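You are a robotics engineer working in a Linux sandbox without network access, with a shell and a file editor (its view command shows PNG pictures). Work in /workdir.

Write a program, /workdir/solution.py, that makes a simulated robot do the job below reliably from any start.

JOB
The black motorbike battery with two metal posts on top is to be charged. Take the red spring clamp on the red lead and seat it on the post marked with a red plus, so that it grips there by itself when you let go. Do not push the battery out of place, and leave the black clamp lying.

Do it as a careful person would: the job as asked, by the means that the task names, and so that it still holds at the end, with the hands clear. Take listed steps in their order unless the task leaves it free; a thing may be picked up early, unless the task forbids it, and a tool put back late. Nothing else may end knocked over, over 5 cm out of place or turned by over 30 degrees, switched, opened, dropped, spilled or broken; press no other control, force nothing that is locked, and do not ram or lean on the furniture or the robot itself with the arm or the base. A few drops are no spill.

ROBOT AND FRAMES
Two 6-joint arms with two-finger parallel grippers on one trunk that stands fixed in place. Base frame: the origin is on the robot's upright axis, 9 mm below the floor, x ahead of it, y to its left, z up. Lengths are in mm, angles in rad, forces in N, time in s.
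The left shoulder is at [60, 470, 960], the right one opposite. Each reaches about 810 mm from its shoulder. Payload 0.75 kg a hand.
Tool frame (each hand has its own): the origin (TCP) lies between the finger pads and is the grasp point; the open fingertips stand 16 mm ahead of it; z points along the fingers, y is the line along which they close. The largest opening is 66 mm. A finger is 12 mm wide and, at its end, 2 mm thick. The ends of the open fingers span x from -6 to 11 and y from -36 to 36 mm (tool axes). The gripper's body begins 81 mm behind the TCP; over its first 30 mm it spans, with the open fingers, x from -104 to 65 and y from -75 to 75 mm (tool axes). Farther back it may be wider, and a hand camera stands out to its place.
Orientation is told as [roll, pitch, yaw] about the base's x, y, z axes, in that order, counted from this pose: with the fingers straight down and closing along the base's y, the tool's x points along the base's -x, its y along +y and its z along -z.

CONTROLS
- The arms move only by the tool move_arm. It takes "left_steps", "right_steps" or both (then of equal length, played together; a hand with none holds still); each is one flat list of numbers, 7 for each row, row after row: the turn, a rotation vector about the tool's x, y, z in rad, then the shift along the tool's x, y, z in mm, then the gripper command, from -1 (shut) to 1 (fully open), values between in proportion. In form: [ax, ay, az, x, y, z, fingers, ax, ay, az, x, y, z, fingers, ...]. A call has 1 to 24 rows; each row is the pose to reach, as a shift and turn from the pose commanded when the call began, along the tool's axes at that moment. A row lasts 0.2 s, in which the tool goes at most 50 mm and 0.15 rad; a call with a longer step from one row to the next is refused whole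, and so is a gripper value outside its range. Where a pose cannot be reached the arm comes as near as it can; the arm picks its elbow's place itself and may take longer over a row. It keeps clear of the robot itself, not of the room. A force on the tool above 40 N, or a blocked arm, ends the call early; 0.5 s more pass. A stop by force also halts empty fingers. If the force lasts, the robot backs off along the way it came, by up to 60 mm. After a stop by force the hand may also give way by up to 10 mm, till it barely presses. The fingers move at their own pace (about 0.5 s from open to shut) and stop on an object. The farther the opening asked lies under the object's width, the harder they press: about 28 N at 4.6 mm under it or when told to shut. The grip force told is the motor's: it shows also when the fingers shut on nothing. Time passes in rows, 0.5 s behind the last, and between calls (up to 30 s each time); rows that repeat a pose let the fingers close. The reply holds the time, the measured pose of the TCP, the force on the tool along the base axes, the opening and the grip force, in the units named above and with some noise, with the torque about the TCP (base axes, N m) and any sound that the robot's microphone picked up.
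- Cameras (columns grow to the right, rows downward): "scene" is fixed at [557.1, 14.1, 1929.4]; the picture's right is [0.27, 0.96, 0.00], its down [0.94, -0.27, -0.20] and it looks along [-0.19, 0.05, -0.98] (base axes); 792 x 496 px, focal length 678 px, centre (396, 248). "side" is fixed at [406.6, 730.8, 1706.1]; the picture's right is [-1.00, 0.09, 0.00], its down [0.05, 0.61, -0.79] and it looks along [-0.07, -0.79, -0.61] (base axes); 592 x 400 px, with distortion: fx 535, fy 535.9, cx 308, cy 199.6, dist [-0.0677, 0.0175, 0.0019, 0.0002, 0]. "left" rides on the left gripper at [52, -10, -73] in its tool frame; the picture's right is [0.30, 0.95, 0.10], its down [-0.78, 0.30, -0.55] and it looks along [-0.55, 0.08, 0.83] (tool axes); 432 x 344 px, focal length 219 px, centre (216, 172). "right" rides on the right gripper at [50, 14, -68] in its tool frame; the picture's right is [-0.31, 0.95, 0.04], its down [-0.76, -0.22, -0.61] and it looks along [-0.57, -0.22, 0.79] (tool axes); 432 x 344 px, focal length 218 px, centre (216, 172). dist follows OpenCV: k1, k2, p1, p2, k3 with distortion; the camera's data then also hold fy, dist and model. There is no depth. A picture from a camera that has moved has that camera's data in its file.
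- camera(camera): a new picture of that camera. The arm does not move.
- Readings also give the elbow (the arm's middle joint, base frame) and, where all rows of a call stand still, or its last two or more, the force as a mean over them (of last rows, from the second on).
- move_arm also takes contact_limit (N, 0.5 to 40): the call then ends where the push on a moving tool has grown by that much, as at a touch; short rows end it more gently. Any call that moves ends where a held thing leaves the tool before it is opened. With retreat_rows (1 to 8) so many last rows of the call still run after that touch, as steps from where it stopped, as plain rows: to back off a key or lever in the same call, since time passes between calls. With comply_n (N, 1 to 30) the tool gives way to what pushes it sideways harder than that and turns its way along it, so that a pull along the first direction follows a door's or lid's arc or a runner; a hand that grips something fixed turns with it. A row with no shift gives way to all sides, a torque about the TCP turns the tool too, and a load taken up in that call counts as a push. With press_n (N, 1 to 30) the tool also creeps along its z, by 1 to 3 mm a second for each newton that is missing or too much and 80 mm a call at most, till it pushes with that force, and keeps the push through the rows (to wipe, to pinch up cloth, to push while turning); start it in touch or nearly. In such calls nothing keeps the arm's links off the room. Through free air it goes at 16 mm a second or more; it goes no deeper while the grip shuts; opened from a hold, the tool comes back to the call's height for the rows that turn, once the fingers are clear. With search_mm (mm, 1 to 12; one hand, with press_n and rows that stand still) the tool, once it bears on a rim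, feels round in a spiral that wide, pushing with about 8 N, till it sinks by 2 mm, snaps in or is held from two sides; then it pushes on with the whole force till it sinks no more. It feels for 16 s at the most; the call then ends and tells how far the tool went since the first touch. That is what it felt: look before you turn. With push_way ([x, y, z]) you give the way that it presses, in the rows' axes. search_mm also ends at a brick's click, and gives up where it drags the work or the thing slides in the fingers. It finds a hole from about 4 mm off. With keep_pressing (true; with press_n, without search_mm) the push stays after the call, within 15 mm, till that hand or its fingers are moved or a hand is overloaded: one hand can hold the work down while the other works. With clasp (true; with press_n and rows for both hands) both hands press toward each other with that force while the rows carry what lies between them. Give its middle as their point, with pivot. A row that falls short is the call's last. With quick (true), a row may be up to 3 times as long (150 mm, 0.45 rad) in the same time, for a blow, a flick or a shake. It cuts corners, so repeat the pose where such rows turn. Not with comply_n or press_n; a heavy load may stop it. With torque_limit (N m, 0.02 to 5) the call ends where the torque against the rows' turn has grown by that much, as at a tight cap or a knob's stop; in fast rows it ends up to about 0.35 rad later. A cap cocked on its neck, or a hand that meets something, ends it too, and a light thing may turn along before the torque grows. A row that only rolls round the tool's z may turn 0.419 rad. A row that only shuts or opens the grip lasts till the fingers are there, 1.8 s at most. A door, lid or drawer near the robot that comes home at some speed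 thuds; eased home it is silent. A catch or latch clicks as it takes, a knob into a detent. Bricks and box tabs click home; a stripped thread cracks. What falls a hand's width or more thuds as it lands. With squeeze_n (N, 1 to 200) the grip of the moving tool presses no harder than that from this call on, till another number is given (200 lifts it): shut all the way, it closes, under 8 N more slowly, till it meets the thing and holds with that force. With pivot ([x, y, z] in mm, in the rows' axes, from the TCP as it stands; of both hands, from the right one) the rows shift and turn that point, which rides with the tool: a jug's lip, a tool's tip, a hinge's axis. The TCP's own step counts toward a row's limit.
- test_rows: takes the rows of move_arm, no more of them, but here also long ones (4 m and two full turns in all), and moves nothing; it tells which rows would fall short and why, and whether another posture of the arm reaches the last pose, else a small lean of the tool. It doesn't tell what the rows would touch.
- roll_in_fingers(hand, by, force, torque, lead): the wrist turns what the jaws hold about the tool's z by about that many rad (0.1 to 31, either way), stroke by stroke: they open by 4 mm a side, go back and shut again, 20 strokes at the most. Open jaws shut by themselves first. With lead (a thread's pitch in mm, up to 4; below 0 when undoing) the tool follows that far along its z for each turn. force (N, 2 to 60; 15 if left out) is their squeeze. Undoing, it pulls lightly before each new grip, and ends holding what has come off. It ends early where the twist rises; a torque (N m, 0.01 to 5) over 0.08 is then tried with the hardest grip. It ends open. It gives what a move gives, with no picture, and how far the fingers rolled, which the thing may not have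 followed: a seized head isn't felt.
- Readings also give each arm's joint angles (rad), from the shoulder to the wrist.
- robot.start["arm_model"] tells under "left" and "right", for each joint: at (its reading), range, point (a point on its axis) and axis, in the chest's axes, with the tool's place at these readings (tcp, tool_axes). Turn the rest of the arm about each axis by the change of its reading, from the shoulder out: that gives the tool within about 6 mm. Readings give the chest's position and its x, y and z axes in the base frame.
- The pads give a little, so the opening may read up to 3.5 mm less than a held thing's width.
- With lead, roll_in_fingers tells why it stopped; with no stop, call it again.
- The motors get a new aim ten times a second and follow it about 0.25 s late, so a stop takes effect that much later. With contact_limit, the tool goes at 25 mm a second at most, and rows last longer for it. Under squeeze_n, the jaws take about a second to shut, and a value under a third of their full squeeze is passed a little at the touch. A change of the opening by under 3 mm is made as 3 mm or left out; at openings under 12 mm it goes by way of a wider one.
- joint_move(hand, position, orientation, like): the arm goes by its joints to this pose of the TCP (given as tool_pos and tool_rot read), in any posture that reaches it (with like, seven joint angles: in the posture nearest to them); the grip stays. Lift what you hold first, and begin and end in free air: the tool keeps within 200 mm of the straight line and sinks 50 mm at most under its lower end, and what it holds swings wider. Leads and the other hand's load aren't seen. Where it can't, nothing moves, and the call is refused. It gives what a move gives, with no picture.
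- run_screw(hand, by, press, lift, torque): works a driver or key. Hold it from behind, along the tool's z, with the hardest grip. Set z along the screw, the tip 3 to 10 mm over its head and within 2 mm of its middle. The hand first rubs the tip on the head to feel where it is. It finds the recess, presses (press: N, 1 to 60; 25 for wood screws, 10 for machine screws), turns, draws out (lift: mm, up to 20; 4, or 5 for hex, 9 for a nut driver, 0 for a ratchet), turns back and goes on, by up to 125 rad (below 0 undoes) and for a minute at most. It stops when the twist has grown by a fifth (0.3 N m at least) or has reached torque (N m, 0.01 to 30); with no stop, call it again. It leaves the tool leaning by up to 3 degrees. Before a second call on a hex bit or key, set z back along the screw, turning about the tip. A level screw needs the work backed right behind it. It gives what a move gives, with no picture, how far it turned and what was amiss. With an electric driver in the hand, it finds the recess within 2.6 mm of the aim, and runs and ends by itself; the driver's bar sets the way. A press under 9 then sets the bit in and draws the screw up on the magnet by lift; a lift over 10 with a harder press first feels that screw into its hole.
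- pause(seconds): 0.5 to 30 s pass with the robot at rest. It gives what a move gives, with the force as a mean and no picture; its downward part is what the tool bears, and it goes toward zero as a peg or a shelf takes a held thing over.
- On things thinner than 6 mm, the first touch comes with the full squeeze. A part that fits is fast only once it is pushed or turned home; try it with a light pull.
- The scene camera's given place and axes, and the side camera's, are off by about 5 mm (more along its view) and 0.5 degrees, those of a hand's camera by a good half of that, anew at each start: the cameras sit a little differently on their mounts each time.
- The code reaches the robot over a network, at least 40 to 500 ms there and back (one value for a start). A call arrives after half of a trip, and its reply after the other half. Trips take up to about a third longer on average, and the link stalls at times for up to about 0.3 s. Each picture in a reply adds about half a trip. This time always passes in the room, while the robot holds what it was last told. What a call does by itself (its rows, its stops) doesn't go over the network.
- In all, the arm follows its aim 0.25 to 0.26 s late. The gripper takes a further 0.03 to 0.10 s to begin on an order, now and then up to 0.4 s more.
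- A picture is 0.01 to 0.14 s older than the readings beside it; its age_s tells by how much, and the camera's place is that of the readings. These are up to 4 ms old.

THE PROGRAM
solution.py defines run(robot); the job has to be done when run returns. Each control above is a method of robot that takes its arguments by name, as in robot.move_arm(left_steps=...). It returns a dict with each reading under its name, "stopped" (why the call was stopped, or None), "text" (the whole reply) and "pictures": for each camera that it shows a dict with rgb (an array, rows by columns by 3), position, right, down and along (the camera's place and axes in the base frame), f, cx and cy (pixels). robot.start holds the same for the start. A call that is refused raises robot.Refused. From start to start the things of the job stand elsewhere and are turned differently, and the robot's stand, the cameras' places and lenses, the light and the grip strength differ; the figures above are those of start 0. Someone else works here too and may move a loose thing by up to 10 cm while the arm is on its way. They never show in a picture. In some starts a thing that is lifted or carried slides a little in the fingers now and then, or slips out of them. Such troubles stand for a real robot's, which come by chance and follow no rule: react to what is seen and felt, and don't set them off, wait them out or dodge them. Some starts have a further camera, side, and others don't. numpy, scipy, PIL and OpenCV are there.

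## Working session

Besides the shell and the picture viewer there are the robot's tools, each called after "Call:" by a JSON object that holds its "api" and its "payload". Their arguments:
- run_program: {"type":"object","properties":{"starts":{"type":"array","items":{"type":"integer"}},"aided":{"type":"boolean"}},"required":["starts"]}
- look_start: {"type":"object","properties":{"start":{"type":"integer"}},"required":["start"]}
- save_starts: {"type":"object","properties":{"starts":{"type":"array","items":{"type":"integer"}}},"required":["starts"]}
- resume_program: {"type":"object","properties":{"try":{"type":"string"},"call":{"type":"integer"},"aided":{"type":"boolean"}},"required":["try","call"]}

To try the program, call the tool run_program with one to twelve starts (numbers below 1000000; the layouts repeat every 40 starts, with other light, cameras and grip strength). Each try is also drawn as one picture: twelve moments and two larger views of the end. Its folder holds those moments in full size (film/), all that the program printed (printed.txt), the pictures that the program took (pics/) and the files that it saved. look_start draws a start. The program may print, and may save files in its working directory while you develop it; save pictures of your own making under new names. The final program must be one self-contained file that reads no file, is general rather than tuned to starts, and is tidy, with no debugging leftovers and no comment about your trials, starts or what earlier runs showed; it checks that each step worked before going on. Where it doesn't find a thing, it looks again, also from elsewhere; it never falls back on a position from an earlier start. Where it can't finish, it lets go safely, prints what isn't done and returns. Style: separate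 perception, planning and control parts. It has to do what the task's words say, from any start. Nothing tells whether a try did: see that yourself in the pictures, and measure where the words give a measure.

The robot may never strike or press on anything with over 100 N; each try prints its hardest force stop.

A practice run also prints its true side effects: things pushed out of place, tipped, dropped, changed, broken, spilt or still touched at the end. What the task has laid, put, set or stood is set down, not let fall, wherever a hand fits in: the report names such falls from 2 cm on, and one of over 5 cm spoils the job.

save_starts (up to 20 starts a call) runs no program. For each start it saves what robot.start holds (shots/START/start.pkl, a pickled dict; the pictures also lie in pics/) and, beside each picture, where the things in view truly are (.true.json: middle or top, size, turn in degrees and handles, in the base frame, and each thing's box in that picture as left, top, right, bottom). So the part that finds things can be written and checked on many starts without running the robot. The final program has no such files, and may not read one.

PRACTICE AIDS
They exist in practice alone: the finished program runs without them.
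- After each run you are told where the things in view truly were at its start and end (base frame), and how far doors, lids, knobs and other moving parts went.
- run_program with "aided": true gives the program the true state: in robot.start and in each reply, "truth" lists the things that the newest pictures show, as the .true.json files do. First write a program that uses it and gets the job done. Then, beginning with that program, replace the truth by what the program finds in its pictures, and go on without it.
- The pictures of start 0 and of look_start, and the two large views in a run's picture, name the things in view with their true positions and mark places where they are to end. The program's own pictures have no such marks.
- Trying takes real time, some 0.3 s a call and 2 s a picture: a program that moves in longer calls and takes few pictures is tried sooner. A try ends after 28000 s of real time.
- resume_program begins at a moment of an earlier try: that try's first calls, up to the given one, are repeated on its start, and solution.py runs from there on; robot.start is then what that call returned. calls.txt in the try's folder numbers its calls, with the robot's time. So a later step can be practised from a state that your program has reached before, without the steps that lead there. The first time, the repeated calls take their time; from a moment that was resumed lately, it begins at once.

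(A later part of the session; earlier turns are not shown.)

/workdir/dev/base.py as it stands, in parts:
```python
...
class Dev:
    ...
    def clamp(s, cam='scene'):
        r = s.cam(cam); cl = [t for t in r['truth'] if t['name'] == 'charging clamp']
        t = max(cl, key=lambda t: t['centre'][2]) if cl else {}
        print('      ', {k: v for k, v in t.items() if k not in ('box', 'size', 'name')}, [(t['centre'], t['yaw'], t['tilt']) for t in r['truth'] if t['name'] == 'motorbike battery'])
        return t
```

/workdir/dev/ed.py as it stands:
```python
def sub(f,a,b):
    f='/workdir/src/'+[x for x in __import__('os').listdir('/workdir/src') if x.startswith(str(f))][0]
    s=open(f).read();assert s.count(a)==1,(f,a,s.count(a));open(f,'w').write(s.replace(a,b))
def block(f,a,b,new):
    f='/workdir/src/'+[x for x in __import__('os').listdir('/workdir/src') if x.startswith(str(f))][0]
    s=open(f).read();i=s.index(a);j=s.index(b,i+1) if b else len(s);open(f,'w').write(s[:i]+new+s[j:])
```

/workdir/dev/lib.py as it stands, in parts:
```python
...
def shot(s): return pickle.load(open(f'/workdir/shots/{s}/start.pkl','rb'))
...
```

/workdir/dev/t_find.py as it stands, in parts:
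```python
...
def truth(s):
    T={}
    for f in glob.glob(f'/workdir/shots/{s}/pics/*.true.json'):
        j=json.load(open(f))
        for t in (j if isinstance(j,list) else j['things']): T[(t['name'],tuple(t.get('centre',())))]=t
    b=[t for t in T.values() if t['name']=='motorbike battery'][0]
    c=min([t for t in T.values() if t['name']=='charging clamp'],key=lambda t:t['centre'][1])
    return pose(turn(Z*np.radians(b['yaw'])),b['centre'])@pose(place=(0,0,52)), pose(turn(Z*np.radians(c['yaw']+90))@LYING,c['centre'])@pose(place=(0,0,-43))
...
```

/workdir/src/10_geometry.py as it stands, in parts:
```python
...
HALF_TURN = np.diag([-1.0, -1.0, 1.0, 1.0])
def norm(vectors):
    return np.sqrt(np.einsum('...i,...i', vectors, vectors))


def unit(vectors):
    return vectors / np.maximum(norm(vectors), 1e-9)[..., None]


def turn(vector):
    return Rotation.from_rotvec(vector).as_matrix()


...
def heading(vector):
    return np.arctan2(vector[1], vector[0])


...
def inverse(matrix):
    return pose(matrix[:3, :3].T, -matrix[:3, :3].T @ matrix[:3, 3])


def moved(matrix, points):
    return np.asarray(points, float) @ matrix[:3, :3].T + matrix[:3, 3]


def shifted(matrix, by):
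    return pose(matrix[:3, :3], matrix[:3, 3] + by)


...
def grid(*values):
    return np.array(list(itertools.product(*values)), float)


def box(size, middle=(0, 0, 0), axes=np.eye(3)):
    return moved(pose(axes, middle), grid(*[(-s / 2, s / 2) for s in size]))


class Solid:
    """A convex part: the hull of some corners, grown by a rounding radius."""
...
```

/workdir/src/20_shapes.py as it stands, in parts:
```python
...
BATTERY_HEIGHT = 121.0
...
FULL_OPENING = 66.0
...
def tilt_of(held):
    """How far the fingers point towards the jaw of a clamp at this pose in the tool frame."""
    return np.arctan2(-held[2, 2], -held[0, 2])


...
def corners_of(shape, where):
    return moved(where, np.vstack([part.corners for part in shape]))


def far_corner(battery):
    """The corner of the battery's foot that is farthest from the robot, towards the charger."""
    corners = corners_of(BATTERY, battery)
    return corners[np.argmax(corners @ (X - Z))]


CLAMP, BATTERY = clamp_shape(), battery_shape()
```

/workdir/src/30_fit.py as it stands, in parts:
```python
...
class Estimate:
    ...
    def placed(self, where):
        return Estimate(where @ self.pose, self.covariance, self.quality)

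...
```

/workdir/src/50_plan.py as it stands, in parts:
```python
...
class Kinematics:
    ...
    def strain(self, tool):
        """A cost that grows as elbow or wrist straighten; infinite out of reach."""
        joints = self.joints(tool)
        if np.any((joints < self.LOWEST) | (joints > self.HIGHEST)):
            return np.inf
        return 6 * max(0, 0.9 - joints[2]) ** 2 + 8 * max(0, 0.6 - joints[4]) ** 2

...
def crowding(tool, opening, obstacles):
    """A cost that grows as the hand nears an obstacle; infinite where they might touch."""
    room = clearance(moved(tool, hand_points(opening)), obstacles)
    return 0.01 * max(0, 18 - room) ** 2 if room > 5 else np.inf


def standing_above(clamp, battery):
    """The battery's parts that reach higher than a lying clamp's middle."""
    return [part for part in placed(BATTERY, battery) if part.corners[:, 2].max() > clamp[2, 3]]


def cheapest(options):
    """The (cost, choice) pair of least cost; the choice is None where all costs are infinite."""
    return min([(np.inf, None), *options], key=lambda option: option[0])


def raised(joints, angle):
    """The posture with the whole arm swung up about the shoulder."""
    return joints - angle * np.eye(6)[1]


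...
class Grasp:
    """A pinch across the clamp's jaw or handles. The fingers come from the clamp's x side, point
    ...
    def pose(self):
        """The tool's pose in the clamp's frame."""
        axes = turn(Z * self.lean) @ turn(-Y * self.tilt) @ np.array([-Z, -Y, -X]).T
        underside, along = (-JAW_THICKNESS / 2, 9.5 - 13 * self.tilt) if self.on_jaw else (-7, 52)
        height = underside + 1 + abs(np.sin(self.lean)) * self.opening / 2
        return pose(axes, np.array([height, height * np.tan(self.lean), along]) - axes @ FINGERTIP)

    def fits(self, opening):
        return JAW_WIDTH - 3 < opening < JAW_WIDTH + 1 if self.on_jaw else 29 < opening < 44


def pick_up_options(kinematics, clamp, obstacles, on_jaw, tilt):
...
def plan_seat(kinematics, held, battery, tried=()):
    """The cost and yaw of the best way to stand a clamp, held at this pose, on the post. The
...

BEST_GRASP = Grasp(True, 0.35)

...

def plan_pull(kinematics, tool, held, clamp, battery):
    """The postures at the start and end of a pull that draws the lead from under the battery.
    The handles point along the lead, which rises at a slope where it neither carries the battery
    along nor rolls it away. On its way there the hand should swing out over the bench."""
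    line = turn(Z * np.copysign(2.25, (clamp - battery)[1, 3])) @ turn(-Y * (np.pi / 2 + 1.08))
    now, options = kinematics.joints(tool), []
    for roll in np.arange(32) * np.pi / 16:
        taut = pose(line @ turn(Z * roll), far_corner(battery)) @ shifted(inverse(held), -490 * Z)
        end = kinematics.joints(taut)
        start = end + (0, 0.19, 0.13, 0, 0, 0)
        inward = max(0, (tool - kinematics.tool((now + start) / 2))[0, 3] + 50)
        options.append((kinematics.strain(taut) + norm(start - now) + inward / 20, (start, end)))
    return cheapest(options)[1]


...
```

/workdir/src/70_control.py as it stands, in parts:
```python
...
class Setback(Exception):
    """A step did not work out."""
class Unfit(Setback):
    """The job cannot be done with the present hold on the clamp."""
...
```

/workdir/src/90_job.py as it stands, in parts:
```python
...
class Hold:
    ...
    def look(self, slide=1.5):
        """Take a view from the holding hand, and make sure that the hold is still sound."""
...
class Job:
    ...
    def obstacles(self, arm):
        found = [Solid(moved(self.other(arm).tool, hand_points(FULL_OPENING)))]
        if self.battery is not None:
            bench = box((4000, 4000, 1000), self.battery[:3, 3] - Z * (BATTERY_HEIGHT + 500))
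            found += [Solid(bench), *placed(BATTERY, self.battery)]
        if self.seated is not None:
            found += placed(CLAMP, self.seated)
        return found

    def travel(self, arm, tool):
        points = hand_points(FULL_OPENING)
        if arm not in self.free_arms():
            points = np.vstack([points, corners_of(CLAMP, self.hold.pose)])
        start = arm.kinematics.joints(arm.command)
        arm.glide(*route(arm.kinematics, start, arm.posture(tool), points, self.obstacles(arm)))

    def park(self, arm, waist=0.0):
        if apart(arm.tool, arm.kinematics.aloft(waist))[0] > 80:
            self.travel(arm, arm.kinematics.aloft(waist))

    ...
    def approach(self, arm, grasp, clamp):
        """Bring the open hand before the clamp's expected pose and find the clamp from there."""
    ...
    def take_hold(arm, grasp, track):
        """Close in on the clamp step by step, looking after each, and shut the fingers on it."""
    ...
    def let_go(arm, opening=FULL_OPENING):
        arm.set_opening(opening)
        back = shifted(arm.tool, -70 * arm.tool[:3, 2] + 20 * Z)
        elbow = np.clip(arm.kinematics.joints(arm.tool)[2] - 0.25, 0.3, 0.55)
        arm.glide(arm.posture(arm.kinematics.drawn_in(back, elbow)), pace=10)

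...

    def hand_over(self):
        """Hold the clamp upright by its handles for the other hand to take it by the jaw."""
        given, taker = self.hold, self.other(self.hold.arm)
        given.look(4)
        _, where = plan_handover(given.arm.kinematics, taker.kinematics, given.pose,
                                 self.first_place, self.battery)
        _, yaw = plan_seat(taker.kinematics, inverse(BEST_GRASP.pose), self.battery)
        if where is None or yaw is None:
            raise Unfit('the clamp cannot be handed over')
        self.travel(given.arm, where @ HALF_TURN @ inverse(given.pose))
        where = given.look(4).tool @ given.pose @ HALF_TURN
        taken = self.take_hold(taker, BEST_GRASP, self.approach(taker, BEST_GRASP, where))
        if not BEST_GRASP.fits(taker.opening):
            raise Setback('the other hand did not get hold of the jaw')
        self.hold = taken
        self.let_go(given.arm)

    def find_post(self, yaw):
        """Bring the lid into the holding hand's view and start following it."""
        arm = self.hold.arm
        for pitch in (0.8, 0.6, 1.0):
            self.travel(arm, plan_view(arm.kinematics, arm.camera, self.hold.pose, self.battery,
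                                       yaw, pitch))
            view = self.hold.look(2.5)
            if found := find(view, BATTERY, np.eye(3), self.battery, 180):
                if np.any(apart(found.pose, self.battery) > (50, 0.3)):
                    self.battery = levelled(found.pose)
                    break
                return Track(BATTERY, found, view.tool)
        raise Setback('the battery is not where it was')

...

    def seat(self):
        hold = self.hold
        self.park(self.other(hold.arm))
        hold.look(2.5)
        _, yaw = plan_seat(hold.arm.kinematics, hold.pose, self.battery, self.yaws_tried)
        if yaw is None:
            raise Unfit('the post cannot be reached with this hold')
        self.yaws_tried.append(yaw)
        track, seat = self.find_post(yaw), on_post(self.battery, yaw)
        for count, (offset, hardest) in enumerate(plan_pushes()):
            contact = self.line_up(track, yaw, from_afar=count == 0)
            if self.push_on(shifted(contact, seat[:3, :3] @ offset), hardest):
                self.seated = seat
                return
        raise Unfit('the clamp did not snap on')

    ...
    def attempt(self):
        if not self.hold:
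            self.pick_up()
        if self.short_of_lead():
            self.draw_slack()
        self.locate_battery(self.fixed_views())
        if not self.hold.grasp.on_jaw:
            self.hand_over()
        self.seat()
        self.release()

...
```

```bash
cd /workdir && export OMP_NUM_THREADS=1 OPENBLAS_NUM_THREADS=1; python - <<'E'
exec(open('dev/ed.py').read())
block(50,"BEST_GRASP = Grasp(True, 0.35)","def plan_pull(",'''BEST_GRASP, HANDLE_GRASP = Grasp(True, 0.35), Grasp(False, 0.0)


def plan_handover(giver, taker, held, grasp, clamp, battery):
    """The cost and pose of the clamp in the air between the hands, about upright and facing the
    taker, who is to get this grasp."""
    middle = np.array([clamp[0, 3], (giver.shoulder + taker.shoulder)[1] / 2,
                       bench_level(battery) + 220])
    facing, obstacles = heading(taker.shoulder - giver.shoulder), placed(BATTERY, battery)
    nod = max(0, -0.3 - tilt_of(held)) * Y
    options = []
    for x, y, z, swing in grid((-40, 0, 40, 80), (-60, 0, 60), (0, 40), (-0.3, 0, 0.3)):
        where = pose(turn(Z * (facing + swing)) @ turn(nod), middle + (x, y, z))
        giving = where @ HALF_TURN @ inverse(held)
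        cost = giver.strain(giving) + taker.strain(where @ grasp.pose)
        if cost < np.inf:
            cost += sum(crowding(shifted(tool, -20 * Z), FULL_OPENING, obstacles)
                        for tool in (giving, where @ grasp.pose))
            options.append((cost + (80 - x + z) / 200 + swing**2, where))
    return cheapest(options)


def plan_pick_up(arms, clamp, battery):
    """The arm and grasp to begin with: by the jaw to seat the clamp directly, else by the handles
    to hand it over, else by the jaw to hand it over and take it back, else in any way that lets
    it be laid somewhere better."""
    obstacles, options = standing_above(clamp, battery), []
    seating = {arm: plan_seat(arm.kinematics, inverse(BEST_GRASP.pose), battery)[0] for arm in arms}
    for arm, other in (arms, arms[::-1]):
        own, others = arm.kinematics, other.kinematics
        for on_jaw, tilt in itertools.product((True, False), np.linspace(0.45, -0.6, 15)):
            cost, grasp = cheapest(pick_up_options(own, clamp, obstacles, on_jaw, tilt))
            if cost >= cheapest(options)[0]:
                continue
            held = inverse(Grasp(on_jaw, tilt).pose)
            if on_jaw:
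                onward = min(plan_seat(own, held, battery)[0] + 4 * (tilt - 0.35) ** 2,
                             5 + tilt**2 + seating[arm])
            elif cost + 2 < cheapest(options)[0] and -0.35 < tilt < 0.1:
                onward = (2 + tilt**2 + seating[other]
                          + plan_handover(own, others, held, BEST_GRASP, clamp, battery)[0])
            else:
                continue
            options.append((cost + min(onward, 10 + tilt**2), (arm, grasp)))
    return cheapest(options)[1]


def plan_lift(kinematics, tool, clamp, battery):
    """The posture with the clamp lifted clear. The wrist swings it away from the bench's edge as
    far as there is room and reach to spare, though no farther in than the battery stands."""
    inward, wrist = unit(clamp[:3, 2] * (1, 1, 0)), moved(tool, -kinematics.palm * Z)
    way_in = min((battery - tool)[:3, 3] @ inward, (clamp - tool)[:3, 3] @ inward + 85)
    options = [(0, tool)]
    for way in np.linspace(0, np.clip(way_in, 0, 80), 5):
        if kinematics.strain(shifted(clamp @ Grasp(True, -0.3).pose, (way + 30) * inward)) < 1:
            swing = way / kinematics.palm
            swung = pose(turn(swing * np.cross(inward, Z)), wrist) @ shifted(tool, -wrist)
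            options.append((crowding(swung, 50.0, standing_above(clamp, battery)) - swing, swung))
    joints = kinematics.joints(cheapest(options)[1])
    return raised(joints, 145 / norm(tool[:3, 3] - kinematics.shoulder))


''')
sub(20,'''def far_corner(battery):''','''def bench_level(battery):
    return corners_of(BATTERY, battery)[:, 2].min()


def bench_under(battery):
    return Solid(box((4000, 4000, 1000), Z * (bench_level(battery) - 500)))


def far_corner(battery):''')
sub(90,"""            bench = box((4000, 4000, 1000), self.battery[:3, 3] - Z * (BATTERY_HEIGHT + 500))
            found += [Solid(bench), *placed(BATTERY, self.battery)]
""","""            found += [bench_under(self.battery), *placed(BATTERY, self.battery)]
""")
block(90,"    def hand_over(self):","    def find_post(",'''    def hand_over(self, grasp):
        """Hold the clamp upright for the other hand to take it with this grasp."""
        given, taker = self.hold, self.other(self.hold.arm)
        _, where = plan_handover(given.arm.kinematics, taker.kinematics, given.pose, grasp,
                                 self.first_place, self.battery)
        if where is None:
            raise Unfit('the clamp cannot be handed over')
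        self.travel(given.arm, where @ HALF_TURN @ inverse(given.pose))
        where = given.look(4).tool @ given.pose @ HALF_TURN
        taken = self.take_hold(taker, grasp, self.approach(taker, grasp, where))
        if not grasp.fits(taker.opening):
            raise Setback('the other hand did not get hold of the clamp')
        self.hold = taken
        self.let_go(given.arm)

    def get_seating_hold(self):
        """Pass the clamp between the hands until the hold suits the post; returns the yaw at
        which to seat it."""
        for _ in range(3):
            hold, other = self.hold, self.other(self.hold.arm)
            self.park(other)
            hold.look(2.5 if hold.grasp.on_jaw else 4)
            seater, grasp = other, BEST_GRASP
            if hold.grasp.on_jaw:
                _, yaw = plan_seat(hold.arm.kinematics, hold.pose, self.battery, self.yaws_tried)
                if yaw is not None:
                    return yaw
                seater, grasp = hold.arm, HANDLE_GRASP
            if plan_seat(seater.kinematics, inverse(BEST_GRASP.pose), self.battery)[1] is None:
                break
            self.hand_over(grasp)
        raise Unfit('the post cannot be reached with this hold')

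''')
sub(90,"""    def seat(self):
        hold = self.hold
        self.park(self.other(hold.arm))
        hold.look(2.5)
        _, yaw = plan_seat(hold.arm.kinematics, hold.pose, self.battery, self.yaws_tried)
        if yaw is None:
            raise Unfit('the post cannot be reached with this hold')
""","""    def seat(self, yaw):
""")
sub(90,"""        if not self.hold.grasp.on_jaw:
            self.hand_over()
        self.seat()
""","""        self.seat(self.get_seating_hold())
""")
E
cd dev; cat > t_all.py <<'E'
__name__='x';exec(open('t_find.py').read())
class R: pass
for s in eval(sys.argv[1]):
  for d in eval(sys.argv[2]):
    r=R();r.start=shot(s);B,C=truth(s);J=Job(r);t=time.time()
    if s==31: B=B@pose(place=(0,0,-52))@pose(turn(-X*np.pi/2))@pose(place=(0,0,52))
    C2=shifted(C,d*unit(C[:3,2]*(1,1,0)));p=plan_pick_up(J.arms,C2,B)
    if p is None: print(s,d,'NONE');continue
    a,g=p;k=a.kinematics;H=inverse(Grasp(g.on_jaw,g.tilt).pose);T=shifted(C2@g.pose,25*Z)
    o=f"{s}+{d} {a.side[0]}{'J' if g.on_jaw else 'H'} t{g.tilt:.2f} l{g.lean:.1f} e{k.joints(C2@g.pose)[2]:.2f} in{(k.tool(plan_lift(k,T,C,B))-T)[:3,3]@C[:3,2]:.0f}"
    for w in ([] if g.on_jaw and plan_seat(k,H,B)[1] is not None else [HANDLE_GRASP,BEST_GRASP] if g.on_jaw else [BEST_GRASP]):
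        b=J.other(a);c,W=plan_handover(a.kinematics,b.kinematics,H,w,C,B)
        o+=f" >{c:.1f}"+(f" {W[:3,3].round()} {a.kinematics.joints(W@HALF_TURN@inverse(H))[2:].round(1)} {b.kinematics.joints(W@w.pose)[2:].round(1)}" if W is not None and len(sys.argv)>3 else '');a=b;H=inverse(w.pose)
    print(o,f's{plan_seat(a.kinematics,H,B)[0]:.1f}',end='\n' if len(sys.argv)>3 else ' | ')
E
python t_all.py "[30]" "[-15,0,25,50,75]" v; python t_all.py "[10,18,35]" "[0]" v;  python t_all.py "range(40)" "[0]"
```

```text
30+-15 rJ t-0.60 l0.3 e0.71 in-15 >0.6 [ 479.  -60. 1097.] [ 1.3  2.1  1.3 -2.2] [ 1.  -2.1  1.1  2. ] >0.6 [ 479.    0. 1097.] [ 1.  -1.7  1.   1.7] [ 0.9  1.2  1.  -1.4] s0.2
30+0 rJ t-0.60 l0.3 e0.63 in-15 >0.6 [ 479.  -60. 1097.] [ 1.3  2.1  1.3 -2.2] [ 1.  -2.1  1.1  2. ] >0.6 [ 479.    0. 1097.] [ 1.  -1.7  1.   1.7] [ 0.9  1.2  1.  -1.4] s0.2
30+25 rJ t-0.60 l0.4 e0.63 in-15 >0.6 [ 479.  -60. 1097.] [ 1.3  2.1  1.3 -2.2] [ 1.  -2.1  1.1  2. ] >0.6 [ 479.    0. 1097.] [ 1.  -1.7  1.   1.7] [ 0.9  1.2  1.  -1.4] s0.2
30+50 rJ t-0.60 l0.4 e0.43 in-15 >0.6 [ 479.  -60. 1097.] [ 1.3  2.1  1.3 -2.2] [ 1.  -2.1  1.1  2. ] >0.6 [ 479.    0. 1097.] [ 1.  -1.7  1.   1.7] [ 0.9  1.2  1.  -1.4] s0.2
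30 75 NONE
10+0 lH t-0.30 l0.0 e0.71 in-18 >0.4 [ 466.  -60. 1107.] [ 0.9 -2.1  1.   2. ] [ 1.1  1.2  1.1 -1.5] s0.2
18+0 lH t-0.30 l-0.1 e0.92 in-7 >0.3 [ 495.  -60. 1109.] [ 0.8 -2.   1.   1.9] [ 1.   1.2  1.1 -1.4] s0.2
35+0 lH t-0.15 l0.0 e0.84 in11 >0.1 [ 487.    0. 1106.] [ 1.  -1.9  1.1  1.9] [ 0.8  1.2  1.  -1.3] s0.2
0+0 lJ t0.15 l-0.1 e0.75 in50 s0.4 | 1+0 rJ t0.30 l0.0 e1.08 in55 s0.1 | 2+0 lJ t0.30 l0.0 e0.98 in51 s0.2 | 3+0 lJ t0.30 l0.0 e1.34 in55 s0.1 | 4+0 lJ t0.23 l-0.1 e0.81 in-2 s0.1 | 5+0 lJ t0.30 l0.0 e1.37 in-19 s0.3 | 6+0 lJ t0.30 l-0.4 e1.26 in12 s0.1 | 7+0 lJ t0.23 l0.0 e1.42 in47 s0.2 | 8+0 lJ t0.08 l0.0 e1.49 in-17 s0.3 | 9+0 lJ t0.30 l0.0 e1.43 in50 s0.2 | 10+0 lH t-0.30 l0.0 e0.71 in-18 >0.4 s0.2 | 11+0 lJ t0.15 l-0.1 e0.76 in4 s0.7 | 12+0 lJ t0.30 l0.0 e0.99 in54 s0.2 | 13+0 lJ t0.08 l-0.1 e1.03 in-16 s0.2 | 14+0 lJ t0.30 l0.0 e1.36 in31 s0.2 | 15+0 lJ t0.38 l0.0 e1.17 in53 s0.3 | 16+0 lJ t0.30 l0.0 e1.40 in16 s0.1 | 17+0 lJ t0.30 l-0.3 e1.38 in50 s0.2 | 18+0 lH t-0.30 l-0.1 e0.92 in-7 >0.3 s0.2 | 19+0 rJ t0.23 l0.3 e0.71 in-16 s0.1 | 20+0 lJ t0.30 l0.0 e0.97 in-18 s0.1 | 21+0 lJ t0.30 l-0.1 e1.27 in29 s0.1 | 22+0 lJ t0.23 l-0.1 e0.84 in52 s0.1 | 23+0 lJ t0.08 l-0.1 e0.81 in47 s1.3 | 24+0 lJ t0.23 l-0.1 e0.85 in50 s0.1 | 25+0 rJ t0.30 l0.0 e1.14 in52 s0.2 | 26+0 lJ t0.08 l-0.4 e1.07 in26 s0.2 | 27+0 lJ t0.23 l0.0 e0.90 in10 s0.1 | 28+0 lJ t0.30 l-0.4 e1.28 in-13 s0.1 | 29+0 rJ t0.30 l0.0 e1.07 in51 s0.2 | 30+0 rJ t-0.60 l0.3 e0.63 in-15 >0.6 >0.6 s0.2 | 31+0 lJ t0.30 l-0.4 e1.50 in-19 s0.2 | 32+0 lJ t0.15 l-0.2 e0.72 in30 s0.3 | 33+0 lJ t0.23 l-0.2 e0.70 in3 s0.2 | 34+0 lJ t0.30 l0.0 e0.95 in52 s0.2 | 35+0 lH t-0.15 l0.0 e0.84 in11 >0.1 s0.2 | 36+0 rJ t0.23 l-0.2 e1.10 in18 s0.1 | 37+0 lH t0.00 l0.0 e1.28 in11 >0.0 s0.2 | 38+0 lJ t0.30 l0.0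 e1.23 in28 s0.2 | 39+0 lJ t0.23 l0.0 e0.91 in-16 s0.1 | 
```

```bash
cd /workdir && ls && wc -l src/*.py && cat build.sh && cat src/10_geometry.py src/20_shapes.py
```

```text
__pycache__
build.sh
dev
keep
pics
runs
shots
solution.py
src
start0
  125 src/10_geometry.py
  108 src/20_shapes.py
  228 src/30_fit.py
  136 src/35_find.py
  321 src/50_plan.py
  127 src/70_control.py
  358 src/90_job.py
 1403 total
#!/bin/sh
cd /workdir
cat src/[0-9]*.py > solution.py
for f in "$@"; do cat dev/$f.py >> solution.py; done
python -m py_compile solution.py
"""Seat the red charging clamp on the plus post of the motorbike battery.

The hand takes the lying clamp by its copper jaw, stands it upright over the post, lines the
two up in its own camera and pushes until the clamp snaps on.
Lengths are in mm, angles in rad, forces in N; a pose is a 4 x 4 matrix.
"""
import itertools
from contextlib import suppress
from dataclasses import dataclass
from functools import lru_cache

import cv2
import numpy as np
from scipy.spatial import ConvexHull
from scipy.spatial.transform import Rotation

# ==================================================================================================
# Geometry
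# ==================================================================================================

X, Y, Z = np.eye(3)
FINGERS_DOWN = np.diag([-1.0, 1.0, -1.0])
HALF_TURN = np.diag([-1.0, -1.0, 1.0, 1.0])


def norm(vectors):
    return np.sqrt(np.einsum('...i,...i', vectors, vectors))


def unit(vectors):
    return vectors / np.maximum(norm(vectors), 1e-9)[..., None]


def turn(vector):
    return Rotation.from_rotvec(vector).as_matrix()


def turn_vector(matrix):
    return Rotation.from_matrix(matrix[:3, :3]).as_rotvec()


def angle_between(a, b):
    return np.arccos(np.clip(unit(a) @ unit(b), -1, 1))


def heading(vector):
    return np.arctan2(vector[1], vector[0])


def pose(axes=np.eye(3), place=(0, 0, 0)):
    matrix = np.eye(4)
    matrix[:3, :3], matrix[:3, 3] = axes, place
    return matrix


def inverse(matrix):
    return pose(matrix[:3, :3].T, -matrix[:3, :3].T @ matrix[:3, 3])


def moved(matrix, points):
    return np.asarray(points, float) @ matrix[:3, :3].T + matrix[:3, 3]


def shifted(matrix, by):
    return pose(matrix[:3, :3], matrix[:3, 3] + by)


def apart(one, other):
    """The distance and the angle between two poses."""
    step = inverse(one) @ other
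    return np.array([norm(step[:3, 3]), norm(turn_vector(step))])


def levelled(matrix, resting=np.eye(3)):
    """The pose at the same place and heading that rests as given on a level surface."""
    return pose(turn(Z * heading(matrix[:3, :3] @ resting[0])) @ resting, matrix[:3, 3])


def grid(*values):
    return np.array(list(itertools.product(*values)), float)


def box(size, middle=(0, 0, 0), axes=np.eye(3)):
    return moved(pose(axes, middle), grid(*[(-s / 2, s / 2) for s in size]))


class Solid:
    """A convex part: the hull of some corners, grown by a rounding radius."""

    def __init__(self, corners, finish=None, rounding=0.0):
        self.corners, self.finish, self.rounding = corners, finish, rounding
        hull = ConvexHull(corners)
        self.planes = hull.equations
        edges = [(face, other, *np.delete(hull.simplices[face], k))
                 for (face, k), other in np.ndenumerate(hull.neighbors)
                 if other > face and self.planes[face, :3] @ self.planes[other, :3] < 0.999]
        self.edge_faces, self.edge_ends = np.hsplit(np.array(edges), 2)

    def placed(self, where):
        return Solid(moved(where, self.corners), self.finish, self.rounding)

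    def heights(self, points):
        return points @ self.planes[:, :3].T + self.planes[:, 3]

    def distance(self, points):
        """A lower bound on each point's distance from the part, negative inside it."""
        return self.heights(points).max(axis=-1) - self.rounding

    def visible_edges(self, eye):
        """The silhouette and, on a faceted part, the long creases that face the eye."""
        facing = (self.heights(eye) > 0)[self.edge_faces].sum(axis=1)
        edges = self.corners[self.edge_ends]
        creases = self.finish.faceted & (facing == 2) & (norm(edges[:, 1] - edges[:, 0]) > 10)
        return edges[(facing == 1) | creases]

    def hides(self, eye, points):
        """Whether the part lies on the line of sight to each point."""
        near = self.heights(eye) - self.rounding
        rise = self.heights(points) - self.rounding - near
        crossing = -near / np.where(rise == 0, 1e-9, rise)
        enters = np.where(rise < 0, crossing, 0).max(axis=-1)
        leaves = np.where(rise >= 0, crossing, 1).min(axis=-1)
        return enters < np.minimum(leaves, 1 - 1e-4)


# ==================================================================================================
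# Shapes
# ==================================================================================================

# Clamp frame: origin on the jaw's end face, z towards the handles, y across them, x up as it lies.
JAW_THICKNESS, JAW_WIDTH, JAW_LENGTH = 18.0, 22.0, 24.0
HANDLE_ENDS = np.array([0.0, 0.0, 84.0])
LYING = turn(Y * (np.pi / 2 + 0.07)) @ turn(Z * np.pi)

# Battery frame: origin in the middle of the lid, x towards the plus post, z up.
BATTERY_HEIGHT = 121.0
POST_TOP = np.array([53.8, 0.0, 15.0])

# Tool frame: origin between the pads, z along the fingers, y as they close, x to the camera's side.
FINGERTIP = np.array([3.3, 0.0, 16.2])
PAD = np.array([3.0, 0.0, 7.0])
FULL_OPENING = 66.0


@dataclass(eq=False)
class Finish:
    """How a part looks: how much its outline counts, the usual change of red, green and blue on
    stepping out of it, how much any other change counts, and its colour if that is telling."""
    weight: float
    step_out: tuple = (0, 0, 0)
    any_change: float = 0.0
    colour: str = None
    faceted: bool = False


COPPER = Finish(1.0, any_change=0.6)
FACE = Finish(1.0, any_change=0.6)
HANDLE = Finish(1.0, (-1, 0.7, 0.3), colour='red')
CASE = Finish(0.7, (0.4, 0.4, 0.2), any_change=0.25)
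POST = Finish(1.5, any_change=0.6, faceted=True)
PLUS = Finish(2.0, (-1, 0.2, 0.1), colour='red')
MINUS = Finish(2.0, (0.3, 0, -1), colour='blue')
FINGER = Finish(1.0, (0.6, 0.4, 0.2))


def bevelled_box(size, middle, finish, bevel, axes=np.eye(3)):
    sizes = np.subtract(size, 2 * bevel * (1 - np.eye(3)))
    return Solid(np.vstack([box(each, middle, axes) for each in sizes]), finish)


def clamp_shape():
    jaw = bevelled_box((JAW_THICKNESS, JAW_WIDTH, JAW_LENGTH), Z * JAW_LENGTH / 2, COPPER, 2.0)
    face = Solid(box((0.02, JAW_WIDTH - 4, JAW_LENGTH - 4),
                     (JAW_THICKNESS / 2 + 0.05, 0, JAW_LENGTH / 2)), FACE)
    handles = [bevelled_box((8.0, 16.0, 61.8), (0, 11.0 * side, 54.4), HANDLE, 2.0,
                            turn(-0.16 * side * X)) for side in (1, -1)]
    return [jaw, face, *handles]


def battery_shape():
    shape = [bevelled_box((151.4, 89, 17.5), (0, 0, -8.75), CASE, 1.5),
             bevelled_box((147.8, 85.5, 106), (0, 0, 53 - BATTERY_HEIGHT), CASE, 1.2)]
    profile = np.array([(7, 0, 0), (7, 0, POST_TOP[2] - 0.9), (6.1, 0, POST_TOP[2])])
    post = np.vstack([profile @ turn(Z * angle) for angle in np.arange(0.5, 8) * np.pi / 4])
    for side, mark in ((1, PLUS), (-1, MINUS)):
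        shape.append(Solid(post + side * POST_TOP[0] * X, POST))
        shape.append(Solid(box((18.5, 18.5, 0.1), (side * POST_TOP[0] / 2, 0, 0.6)), mark))
    return shape


def finger_shape(opening, rounding=0.0):
    """The two wedge-shaped fingers."""
    tip = grid((-1.8, 8.4), (0, 0.4), [FINGERTIP[2]])
    root = tip + 75 * grid((-0.302, 0.229), (0.07, 0.36), [-1])
    corners = np.vstack([tip, root]) + Y * opening / 2
    return [Solid(corners * (1, side, 1), FINGER, rounding) for side in (1, -1)]


def tilt_of(held):
    """How far the fingers point towards the jaw of a clamp at this pose in the tool frame."""
    return np.arctan2(-held[2, 2], -held[0, 2])


def pivoted(held, angle):
    """The held clamp's pose once it has pivoted between the pads to that much more tilt."""
    return pose(turn(-angle * Y), PAD) @ shifted(held, -PAD)


def placed(shape, where):
    return [part.placed(where) for part in shape]


def corners_of(shape, where):
    return moved(where, np.vstack([part.corners for part in shape]))


def bench_level(battery):
    return corners_of(BATTERY, battery)[:, 2].min()


def bench_under(battery):
    return Solid(box((4000, 4000, 1000), Z * (bench_level(battery) - 500)))


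def far_corner(battery):
    """The corner of the battery's foot that is farthest from the robot, towards the charger."""
    corners = corners_of(BATTERY, battery)
    return corners[np.argmax(corners @ (X - Z))]


CLAMP, BATTERY = clamp_shape(), battery_shape()
```

```bash
cd /workdir && cat src/30_fit.py src/35_find.py
```

```text
# ==================================================================================================
# Perception
# ==================================================================================================

FAINT, FAIR, CONVINCING = 0.42, 0.5, 0.6  # qualities of a fit


class View:
    """A picture with its camera's lens and pose, the angle by which that pose may be off, the
    parts known to stand in the way and, for a hand's camera, the tool's pose."""

    def __init__(self, picture):
        axes = np.array([picture['right'], picture['down'], picture['along']]).T
        self.pose = pose(turn(turn_vector(axes)), picture['position'])
        self.rgb = np.asarray(picture['rgb'], np.float32)
        self.size = np.array(self.rgb.shape[1::-1])
        self.focal = np.array([picture['f'], picture.get('fy', picture['f'])])
        self.centre = np.array([picture['cx'], picture['cy']]) - 0.5
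        self.distortion = picture.get('dist', np.zeros(5))
        self.slant, self.blockers, self.tool = 0.02, [], None

    def distort(self, flat):
        k1, k2, p1, p2, k3 = self.distortion
        x, y = np.moveaxis(np.clip(flat, -1.5, 1.5), -1, 0)
        r2 = x * x + y * y
        radial = r2 * (k1 + r2 * (k2 + r2 * k3))
        return flat + np.stack([x * radial + 2 * p1 * x * y + p2 * (r2 + 2 * x * x),
                                y * radial + 2 * p2 * x * y + p1 * (r2 + 2 * y * y)], axis=-1)

    def depth(self, points):
        return (points - self.pose[:3, 3]) @ self.pose[:3, 2]

    def project(self, points):
        local = moved(inverse(self.pose), points)
        flat = local[..., :2] / np.maximum(local[..., 2:], 1e-3)
        return self.distort(flat) * self.focal + self.centre

    def shows(self, points, margin=3):
        pixels = self.project(points)
        seen = np.all((pixels >= margin) & (pixels <= self.size - 1 - margin), axis=-1)
        seen &= self.depth(points) > 15
        for blocker in self.blockers:
            seen &= ~blocker.hides(self.pose[:3, 3], points)
        return seen

    def tint(self, colour):
        """How red or how blue each pixel is, from about 0 to 1."""
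        r, g, b = cv2.split(cv2.GaussianBlur(self.rgb, (0, 0), 0.7))
        if colour == 'red':
            return (r - np.maximum(g, b) - np.maximum(g - b, 0)) / (r + 25)
        return (b - np.maximum(r, 0.8 * g)) / (b + 25)


def sample(image, pixels):
    return cv2.remap(image, pixels.astype(np.float32), None, cv2.INTER_LINEAR,
                     borderMode=cv2.BORDER_REPLICATE)


@dataclass
class Estimate:
    """A pose, its covariance (shift, then turn, in the thing's axes) and how well a picture
    bore it out, from 0 to 1."""
    pose: np.ndarray
    covariance: np.ndarray
    quality: float = 0.0

    def placed(self, where):
        return Estimate(where @ self.pose, self.covariance, self.quality)

    def loosened(self, shift, angle, frame):
        """The estimate after an unknown small shift and turn of a frame that carries it."""
        local = inverse(self.pose) @ frame
        axes, lever = local[:3, :3], np.cross(np.eye(3), local[:3, 3])
        carry = np.block([[axes, lever @ axes], [0 * axes, axes]])
        return Estimate(self.pose, self.covariance + carry @ spread(shift, angle) @ carry.T)

    def regions(self):
        """Narrower estimates that together cover the likely places."""
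        steps = np.linalg.cholesky(self.covariance).T[:3]
        return [Estimate(nudged(self.pose, step), self.covariance / 5)
                for step in (np.zeros(6), *steps, *-steps)]


def spread(shift, angle):
    return np.diag(np.concatenate([np.ones(3) * shift, np.ones(3) * angle]) ** 2)


def nudged(where, step):
    return where @ pose(turn(step[3:]), step[:3])


class Outline:
    """Points along the edges that a view should show of a shape at a given pose."""

    def __init__(self, view, shape, where):
        pieces = [self.trace(view, part, shape, where) for part in shape]
        points, normals = (np.concatenate(column) for column in zip(*pieces))
        parts = np.repeat(shape, [len(piece[0]) for piece in pieces])
        places = moved(where, points)
        keep = view.shows(places)
        points, self.normals, parts = points[keep], normals[keep], parts[keep]
        self.pixels, self.tangents = view.project(places[keep]), self.normals[:, ::-1] * [1, -1]
        self.pixels_per_mm = view.focal[0] / view.depth(places[keep])
        self.finishes = np.array([part.finish for part in parts])
        self.weights = np.array([finish.weight for finish in self.finishes])
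        self.step_out = np.array([finish.step_out for finish in self.finishes], np.float32)
        self.any_change = np.array([finish.any_change for finish in self.finishes], np.float32)
        self.motion = np.stack([view.project(moved(nudged(where, step), points)) - self.pixels
                                for step in np.eye(6) * 1e-4], axis=-1) / 1e-4

    @staticmethod
    def trace(view, part, shape, where, spacing=3.0):
        """A part's edge points that stand out from the other parts, and their normals in view."""
        eye = moved(inverse(where), view.pose[:3, 3])
        edges = part.visible_edges(eye)
        sights = unit(edges - eye)
        counts = (norm(sights[:, 1] - sights[:, 0]) * view.focal[0] / spacing + 0.3).astype(int)
        first, last = edges.repeat(counts, axis=0).swapaxes(0, 1)
        share = np.concatenate([np.zeros(0), *[(np.arange(n) + 0.8) / (n + 0.6) for n in counts]])
        share /= share + (1 - share) * norm(last - eye) / norm(first - eye)
        along = last - first
        points = first + along * share[:, None]
        inward = unit(part.corners.mean(axis=0) - points)
        here, ahead, inside = (view.project(moved(where, points + 0.01 * step))
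                               for step in (0, unit(along), inward))
        normals = unit((ahead - here)[:, ::-1] * [1, -1])
        normals *= np.where(np.sum(normals * (inside - here), axis=1) > 0, -1, 1)[:, None]
        lost = np.zeros(len(points), bool)
        for other in shape:
            if other is not part:
                beyond = 10 if other.finish is part.finish else 1
                lost |= other.hides(eye, eye + beyond * (points - eye))
        return points[~lost], normals[~lost]

    def contrast(self, change):
        """How strongly colour changes across the outline (..., point, rgb) look like its edge."""
        return np.maximum(np.einsum('...i,...i', change, self.step_out),
                          norm(change) * self.any_change)

    def measure(self, view, reach):
        """For each point, how far out the picture's edge lies (px), and whether there is one."""
        offsets = np.arange(-np.ceil(reach) - 1, np.ceil(reach) + 1.1, 0.5)
        across = self.pixels + offsets[:, None, None] * self.normals
        profile = sum(sample(view.rgb, across + k * self.tangents) for k in (-1, 0, 1)) / 3
        contrast, offsets = self.contrast(profile[2:] - profile[:-2]), offsets[2:-2]
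        before, middle, after = contrast[:-2], contrast[1:-1], contrast[2:]
        merit = np.sqrt(middle) * np.exp(-0.7 * (offsets[:, None] / reach) ** 2)
        merit *= (middle >= before) & (middle > after) & (middle > 4)
        best = merit.argmax(axis=0), np.arange(len(self.pixels))
        bend = np.maximum(2 * middle[best] - before[best] - after[best], 1e-6)
        fraction = np.clip((after[best] - before[best]) / (2 * bend), -0.5, 0.5)
        return offsets[best[0]] + 0.5 * fraction, merit[best] > 0

    def quality(self, view, agrees):
        """From 0 to 1: how far the finishes in view have their edges and their colours."""
        step = self.normals * np.clip(1.5 * self.pixels_per_mm, 1, 2)[:, None]
        edges, colours = [], []
        for finish in set(self.finishes):
            own = self.finishes == finish
            if own.sum() >= 6:
                edges.append(agrees[own].mean())
                if finish.colour:
                    tint = view.tint(finish.colour)
                    inside, outside = sample(tint, self.pixels + [-step, 2 * step])
                    colours.append(np.mean(((inside > 0.1) & (outside < 0.6 * inside))[own]))
        if not edges:
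            return 0.0
        return (np.mean(edges) + min(colours or edges)) / 2


def search_pose(view, shape, guess, count=200):
    """The pose within a guess's spread whose outline lies best on the picture's edges, found by
    differential evolution on an ever sharper picture. Change along an edge counts as clutter."""
    random = np.random.default_rng(0)
    root = np.linalg.cholesky(guess.covariance)
    steps, leader = 1.3 * random.standard_normal((10 * count, 6)), np.zeros(6)
    for blur in (3, 2.2, 1.6, 1.2, 0.9):
        outline = Outline(view, shape, nudged(guess.pose, root @ leader))
        if len(outline.pixels) < 10:
            break
        soft = cv2.GaussianBlur(view.rgb, (0, 0), blur)

        def score(steps):
            pixels = outline.pixels + np.tensordot(steps - leader, outline.motion @ root, (1, 2))
            across, along = (sample(soft, pixels + blur * way) - sample(soft, pixels - blur * way)
                             for way in (outline.normals, outline.tangents))
            contrast = outline.contrast(across)
            merit = contrast / (contrast + 15 + 4 * norm(along)) @ outline.weights
            return merit - (0.3 + 0.005 * outline.weights.sum()) * norm(steps) ** 2

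        scores = score(steps)
        order = np.argsort(-scores)[:count]
        steps, scores = steps[order], scores[order]
        for _ in range(10):
            one, other = steps[random.integers(count, size=(2, count))]
            good = steps[random.choice(np.argsort(-scores)[:count // 6], count)]
            young = steps + random.uniform(0.4, 0.9, (count, 1)) * (good - steps + one - other)
            young_scores = score(young)
            better = young_scores > scores
            steps[better], scores[better] = young[better], young_scores[better]
        leader = steps[scores.argmax()].copy()
    return nudged(guess.pose, root @ leader)


def fit_pose(view, shape, guess, region=None):
    """Refine a guess by laying the shape's outline on the picture's edges. The search covers the
    guess's whole spread, or else the given region of it."""
    where = search_pose(view, shape, region or guess)
    prior = np.linalg.inv(guess.covariance)
    for reach in (3, 3, 2.5, 2, 2, 1.5, 1.5):
        outline = Outline(view, shape, where)
        if len(outline.pixels) < 10:
            return Estimate(guess.pose, guess.covariance)
        offsets, found = outline.measure(view, reach)
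        slopes = np.einsum('pi,pij->pj', outline.normals, outline.motion)
        change = inverse(guess.pose) @ where
        pull = prior @ np.concatenate([change[:3, 3], turn_vector(change)])
        step = np.zeros(6)
        for _ in range(4):
            misfit = (offsets - slopes @ step) / (0.3 * reach)
            weights = found * outline.weights / (1 + misfit ** 2)
            information = prior + (slopes.T * weights) @ slopes
            step = np.linalg.solve(information, slopes.T @ (weights * offsets) - pull)
        where = nudged(where, step)
    agrees = found & (np.abs(offsets - slopes @ step) < 1.0)
    return Estimate(where, np.linalg.inv(information), outline.quality(view, agrees))


def colour_matches(view, shape, resting, plane, radius, count=3, cell=2.5):
    """Poses on a frame's xy plane at which the shape's red and blue parts suit the view."""
    steps = np.arange(-radius, radius, cell)
    places = moved(plane, np.dstack(np.meshgrid(steps, steps, 0)))
    pixels, seen = view.project(places), view.shows(places)
    tints = {colour: np.clip(sample(view.tint(colour), pixels), 0, 0.5) * seen
             for colour in {part.finish.colour for part in shape} - {None}}
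    steps = np.arange(-40, 41) * cell
    window = np.dstack(np.meshgrid(steps, steps, 0))
    turns = [turn(Z * yaw) @ resting for yaw in np.arange(48) * np.pi / 24]
    best, best_turn = np.zeros(seen.shape), np.zeros(seen.shape, int)
    for index, axes in enumerate(turns):
        scores = []
        for colour, tint in tints.items():
            away = np.min([part.distance(window @ axes) for part in shape
                           if part.finish.colour == colour], axis=0)
            inside, around = away < 1.5, (away > 3) & (away < 12)
            scores.append(cv2.filter2D(tint, -1, inside / inside.sum() - around / around.sum(),
                                       borderType=cv2.BORDER_CONSTANT))
        score = np.min(scores, axis=0)
        best_turn[score > best] = index
        best = np.maximum(best, score)
    matches = []
    least = max(0.05, 0.6 * best.max())
    while len(matches) < count and best.max() > least:
        peak = np.unravel_index(best.argmax(), best.shape)
        matches.append(pose(plane[:3, :3] @ turns[best_turn[peak]], places[peak]))
        best[norm(places - places[peak]) < 40] = 0
    return matches


def best_fit(view, shape, guesses, least=CONVINCING, regions=(None,)):
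    """The best of the fits that begin at these guesses, or None where none is good enough."""
    fits = [fit_pose(view, shape, guess, region) for guess in guesses for region in regions]
    best = max(fits, key=lambda fit: fit.quality)
    return best if best.quality > least else None


def find(view, shape, resting, expected, radius):
    """Look for a thing at its expected pose and, resting on the same plane, within a radius."""
    guesses = [Estimate(expected, spread(8, 0.04)).loosened(0, view.slant, view.pose)]
    for where in colour_matches(view, shape, resting, expected @ pose(resting.T), radius):
        eye = moved(inverse(where), view.pose[:3, 3])
        sight = np.append(eye, 0 * X) * (0.01 + 1.3 * view.slant)
        tilt = view.slant + (0.04 if shape is CLAMP else 0)
        guesses.append(Estimate(where, spread(2.5, (tilt, tilt, 0.06)) + np.outer(sight, sight)))
    return best_fit(view, shape, guesses)


def stands_on_lead(view, battery):
    """Whether the red lead vanishes under the battery, short of its far corner."""
    bench = far_corner(battery) + grid(np.arange(-60, 10, 2), np.arange(-130, 131, 2), [2])
    near, hidden = (Solid(corners_of(BATTERY, battery), None, margin).hides(view.pose[:3, 3], bench)
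                    for margin in (10.0, 2.0))
    red = sample(view.tint('red'), view.project(bench[None]))[0] > 0.25
    return np.sum(red & near & ~hidden & view.shows(bench)) > 5


class HandCamera:
    """A hand's camera. How it sits on its bracket is taken from the look of the open fingers."""

    def __init__(self, robot, arm):
        self.robot, self.arm = robot, arm
        view = View(robot.start['pictures'][arm.side])
        self.given_mount = self.mount = inverse(arm.tool) @ view.pose
        self.trust, self.half_height = 0.5, view.centre[1] / view.focal[1]
        self.calibrate(view, arm.tool)

    def calibrate(self, view, tool):
        fingers = fit_pose(view, finger_shape(self.arm.opening), Estimate(tool, spread(3, 0.005)))
        if fingers.quality > self.trust:
            self.trust, self.mount = fingers.quality, inverse(fingers.pose) @ view.pose

    @property
    def outermost_sight(self):
        """In tool axes, the line of sight that passes the pads as widely as the picture reaches."""
        upper_border = self.mount[:3, :3] @ (Y + self.half_height * Z)
        return unit(np.cross(upper_border, np.cross(X, PAD - self.mount[:3, 3])))

    def look(self):
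        view = take_view(self.robot, self.arm.side)
        view.tool = view.pose @ inverse(self.given_mount)
        if self.trust < 0.9 and self.arm.opening > FULL_OPENING - 3:
            self.calibrate(view, view.tool)
        view.pose, view.slant = view.tool @ self.mount, 0.06
        view.blockers = placed(finger_shape(self.arm.opening, 0.5), view.tool)
        return view


def take_view(robot, camera):
    return View(robot.camera(camera=camera)['pictures'][camera])


def pinched(tool, held, slide, play):
    """A guess at a held clamp's pose. The shut fingers centre it and square it up but for some
    play, while it may have pivoted between them and slid, most of all up or down."""
    along = unit(held[:3, 2] * (1, 0, 1))
    across = np.sign(held[1, 1]) * Y
    where = pose(np.array([np.cross(across, along), across, along]).T, held[:3, 3] * (1, 0, 1))
    upright = pose(turn(Y * np.arctan2(tool[2, 0], tool[2, 2])), PAD)
    guess = Estimate(where, spread((0.01, 20 * play, 0.01), play))
    return guess.loosened((slide / 5, 0, slide), slide / 30 * Y, upright).placed(tool)


def find_held(view, held, slide, play):
    """Look for the clamp between the fingers: near its last pose, where it may show only faintly
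    against the red charger, or else pivoted far away from it."""
    likely = pinched(view.tool, held, slide, play)
    slid = pinched(view.tool, held, 4 * slide, play)
    swung = [pinched(view.tool, pivoted(held, angle), 5, play) for angle in np.arange(-2, 1, 0.25)]
    return (best_fit(view, CLAMP, [likely]) or best_fit(view, CLAMP, [likely, slid], FAINT)
            or best_fit(view, CLAMP, swung, FAIR))


class Track:
    """A thing at rest, followed through a hand's views. The arm's readings drift against the
    room as it moves, so the thing's pose is kept as the latest readings would have it."""

    def __init__(self, shape, estimate, tool):
        self.shape, self.estimate, self.tool = shape, estimate, tool

    @property
    def pose(self):
        return self.estimate.pose

    def update(self, view):
        """Take in a new view; tells whether it showed the thing."""
        way, swing = apart(self.tool, view.tool)
        guess = self.estimate.loosened(0.8 + 0.06 * way + 5 * swing,
                                       0.008 + 0.0001 * way + 0.05 * swing, view.tool)
        fit = (best_fit(view, self.shape, [guess])
               or best_fit(view, self.shape, [guess], regions=guess.regions()))
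        self.estimate, self.tool = fit or guess, view.tool
        return fit is not None
```

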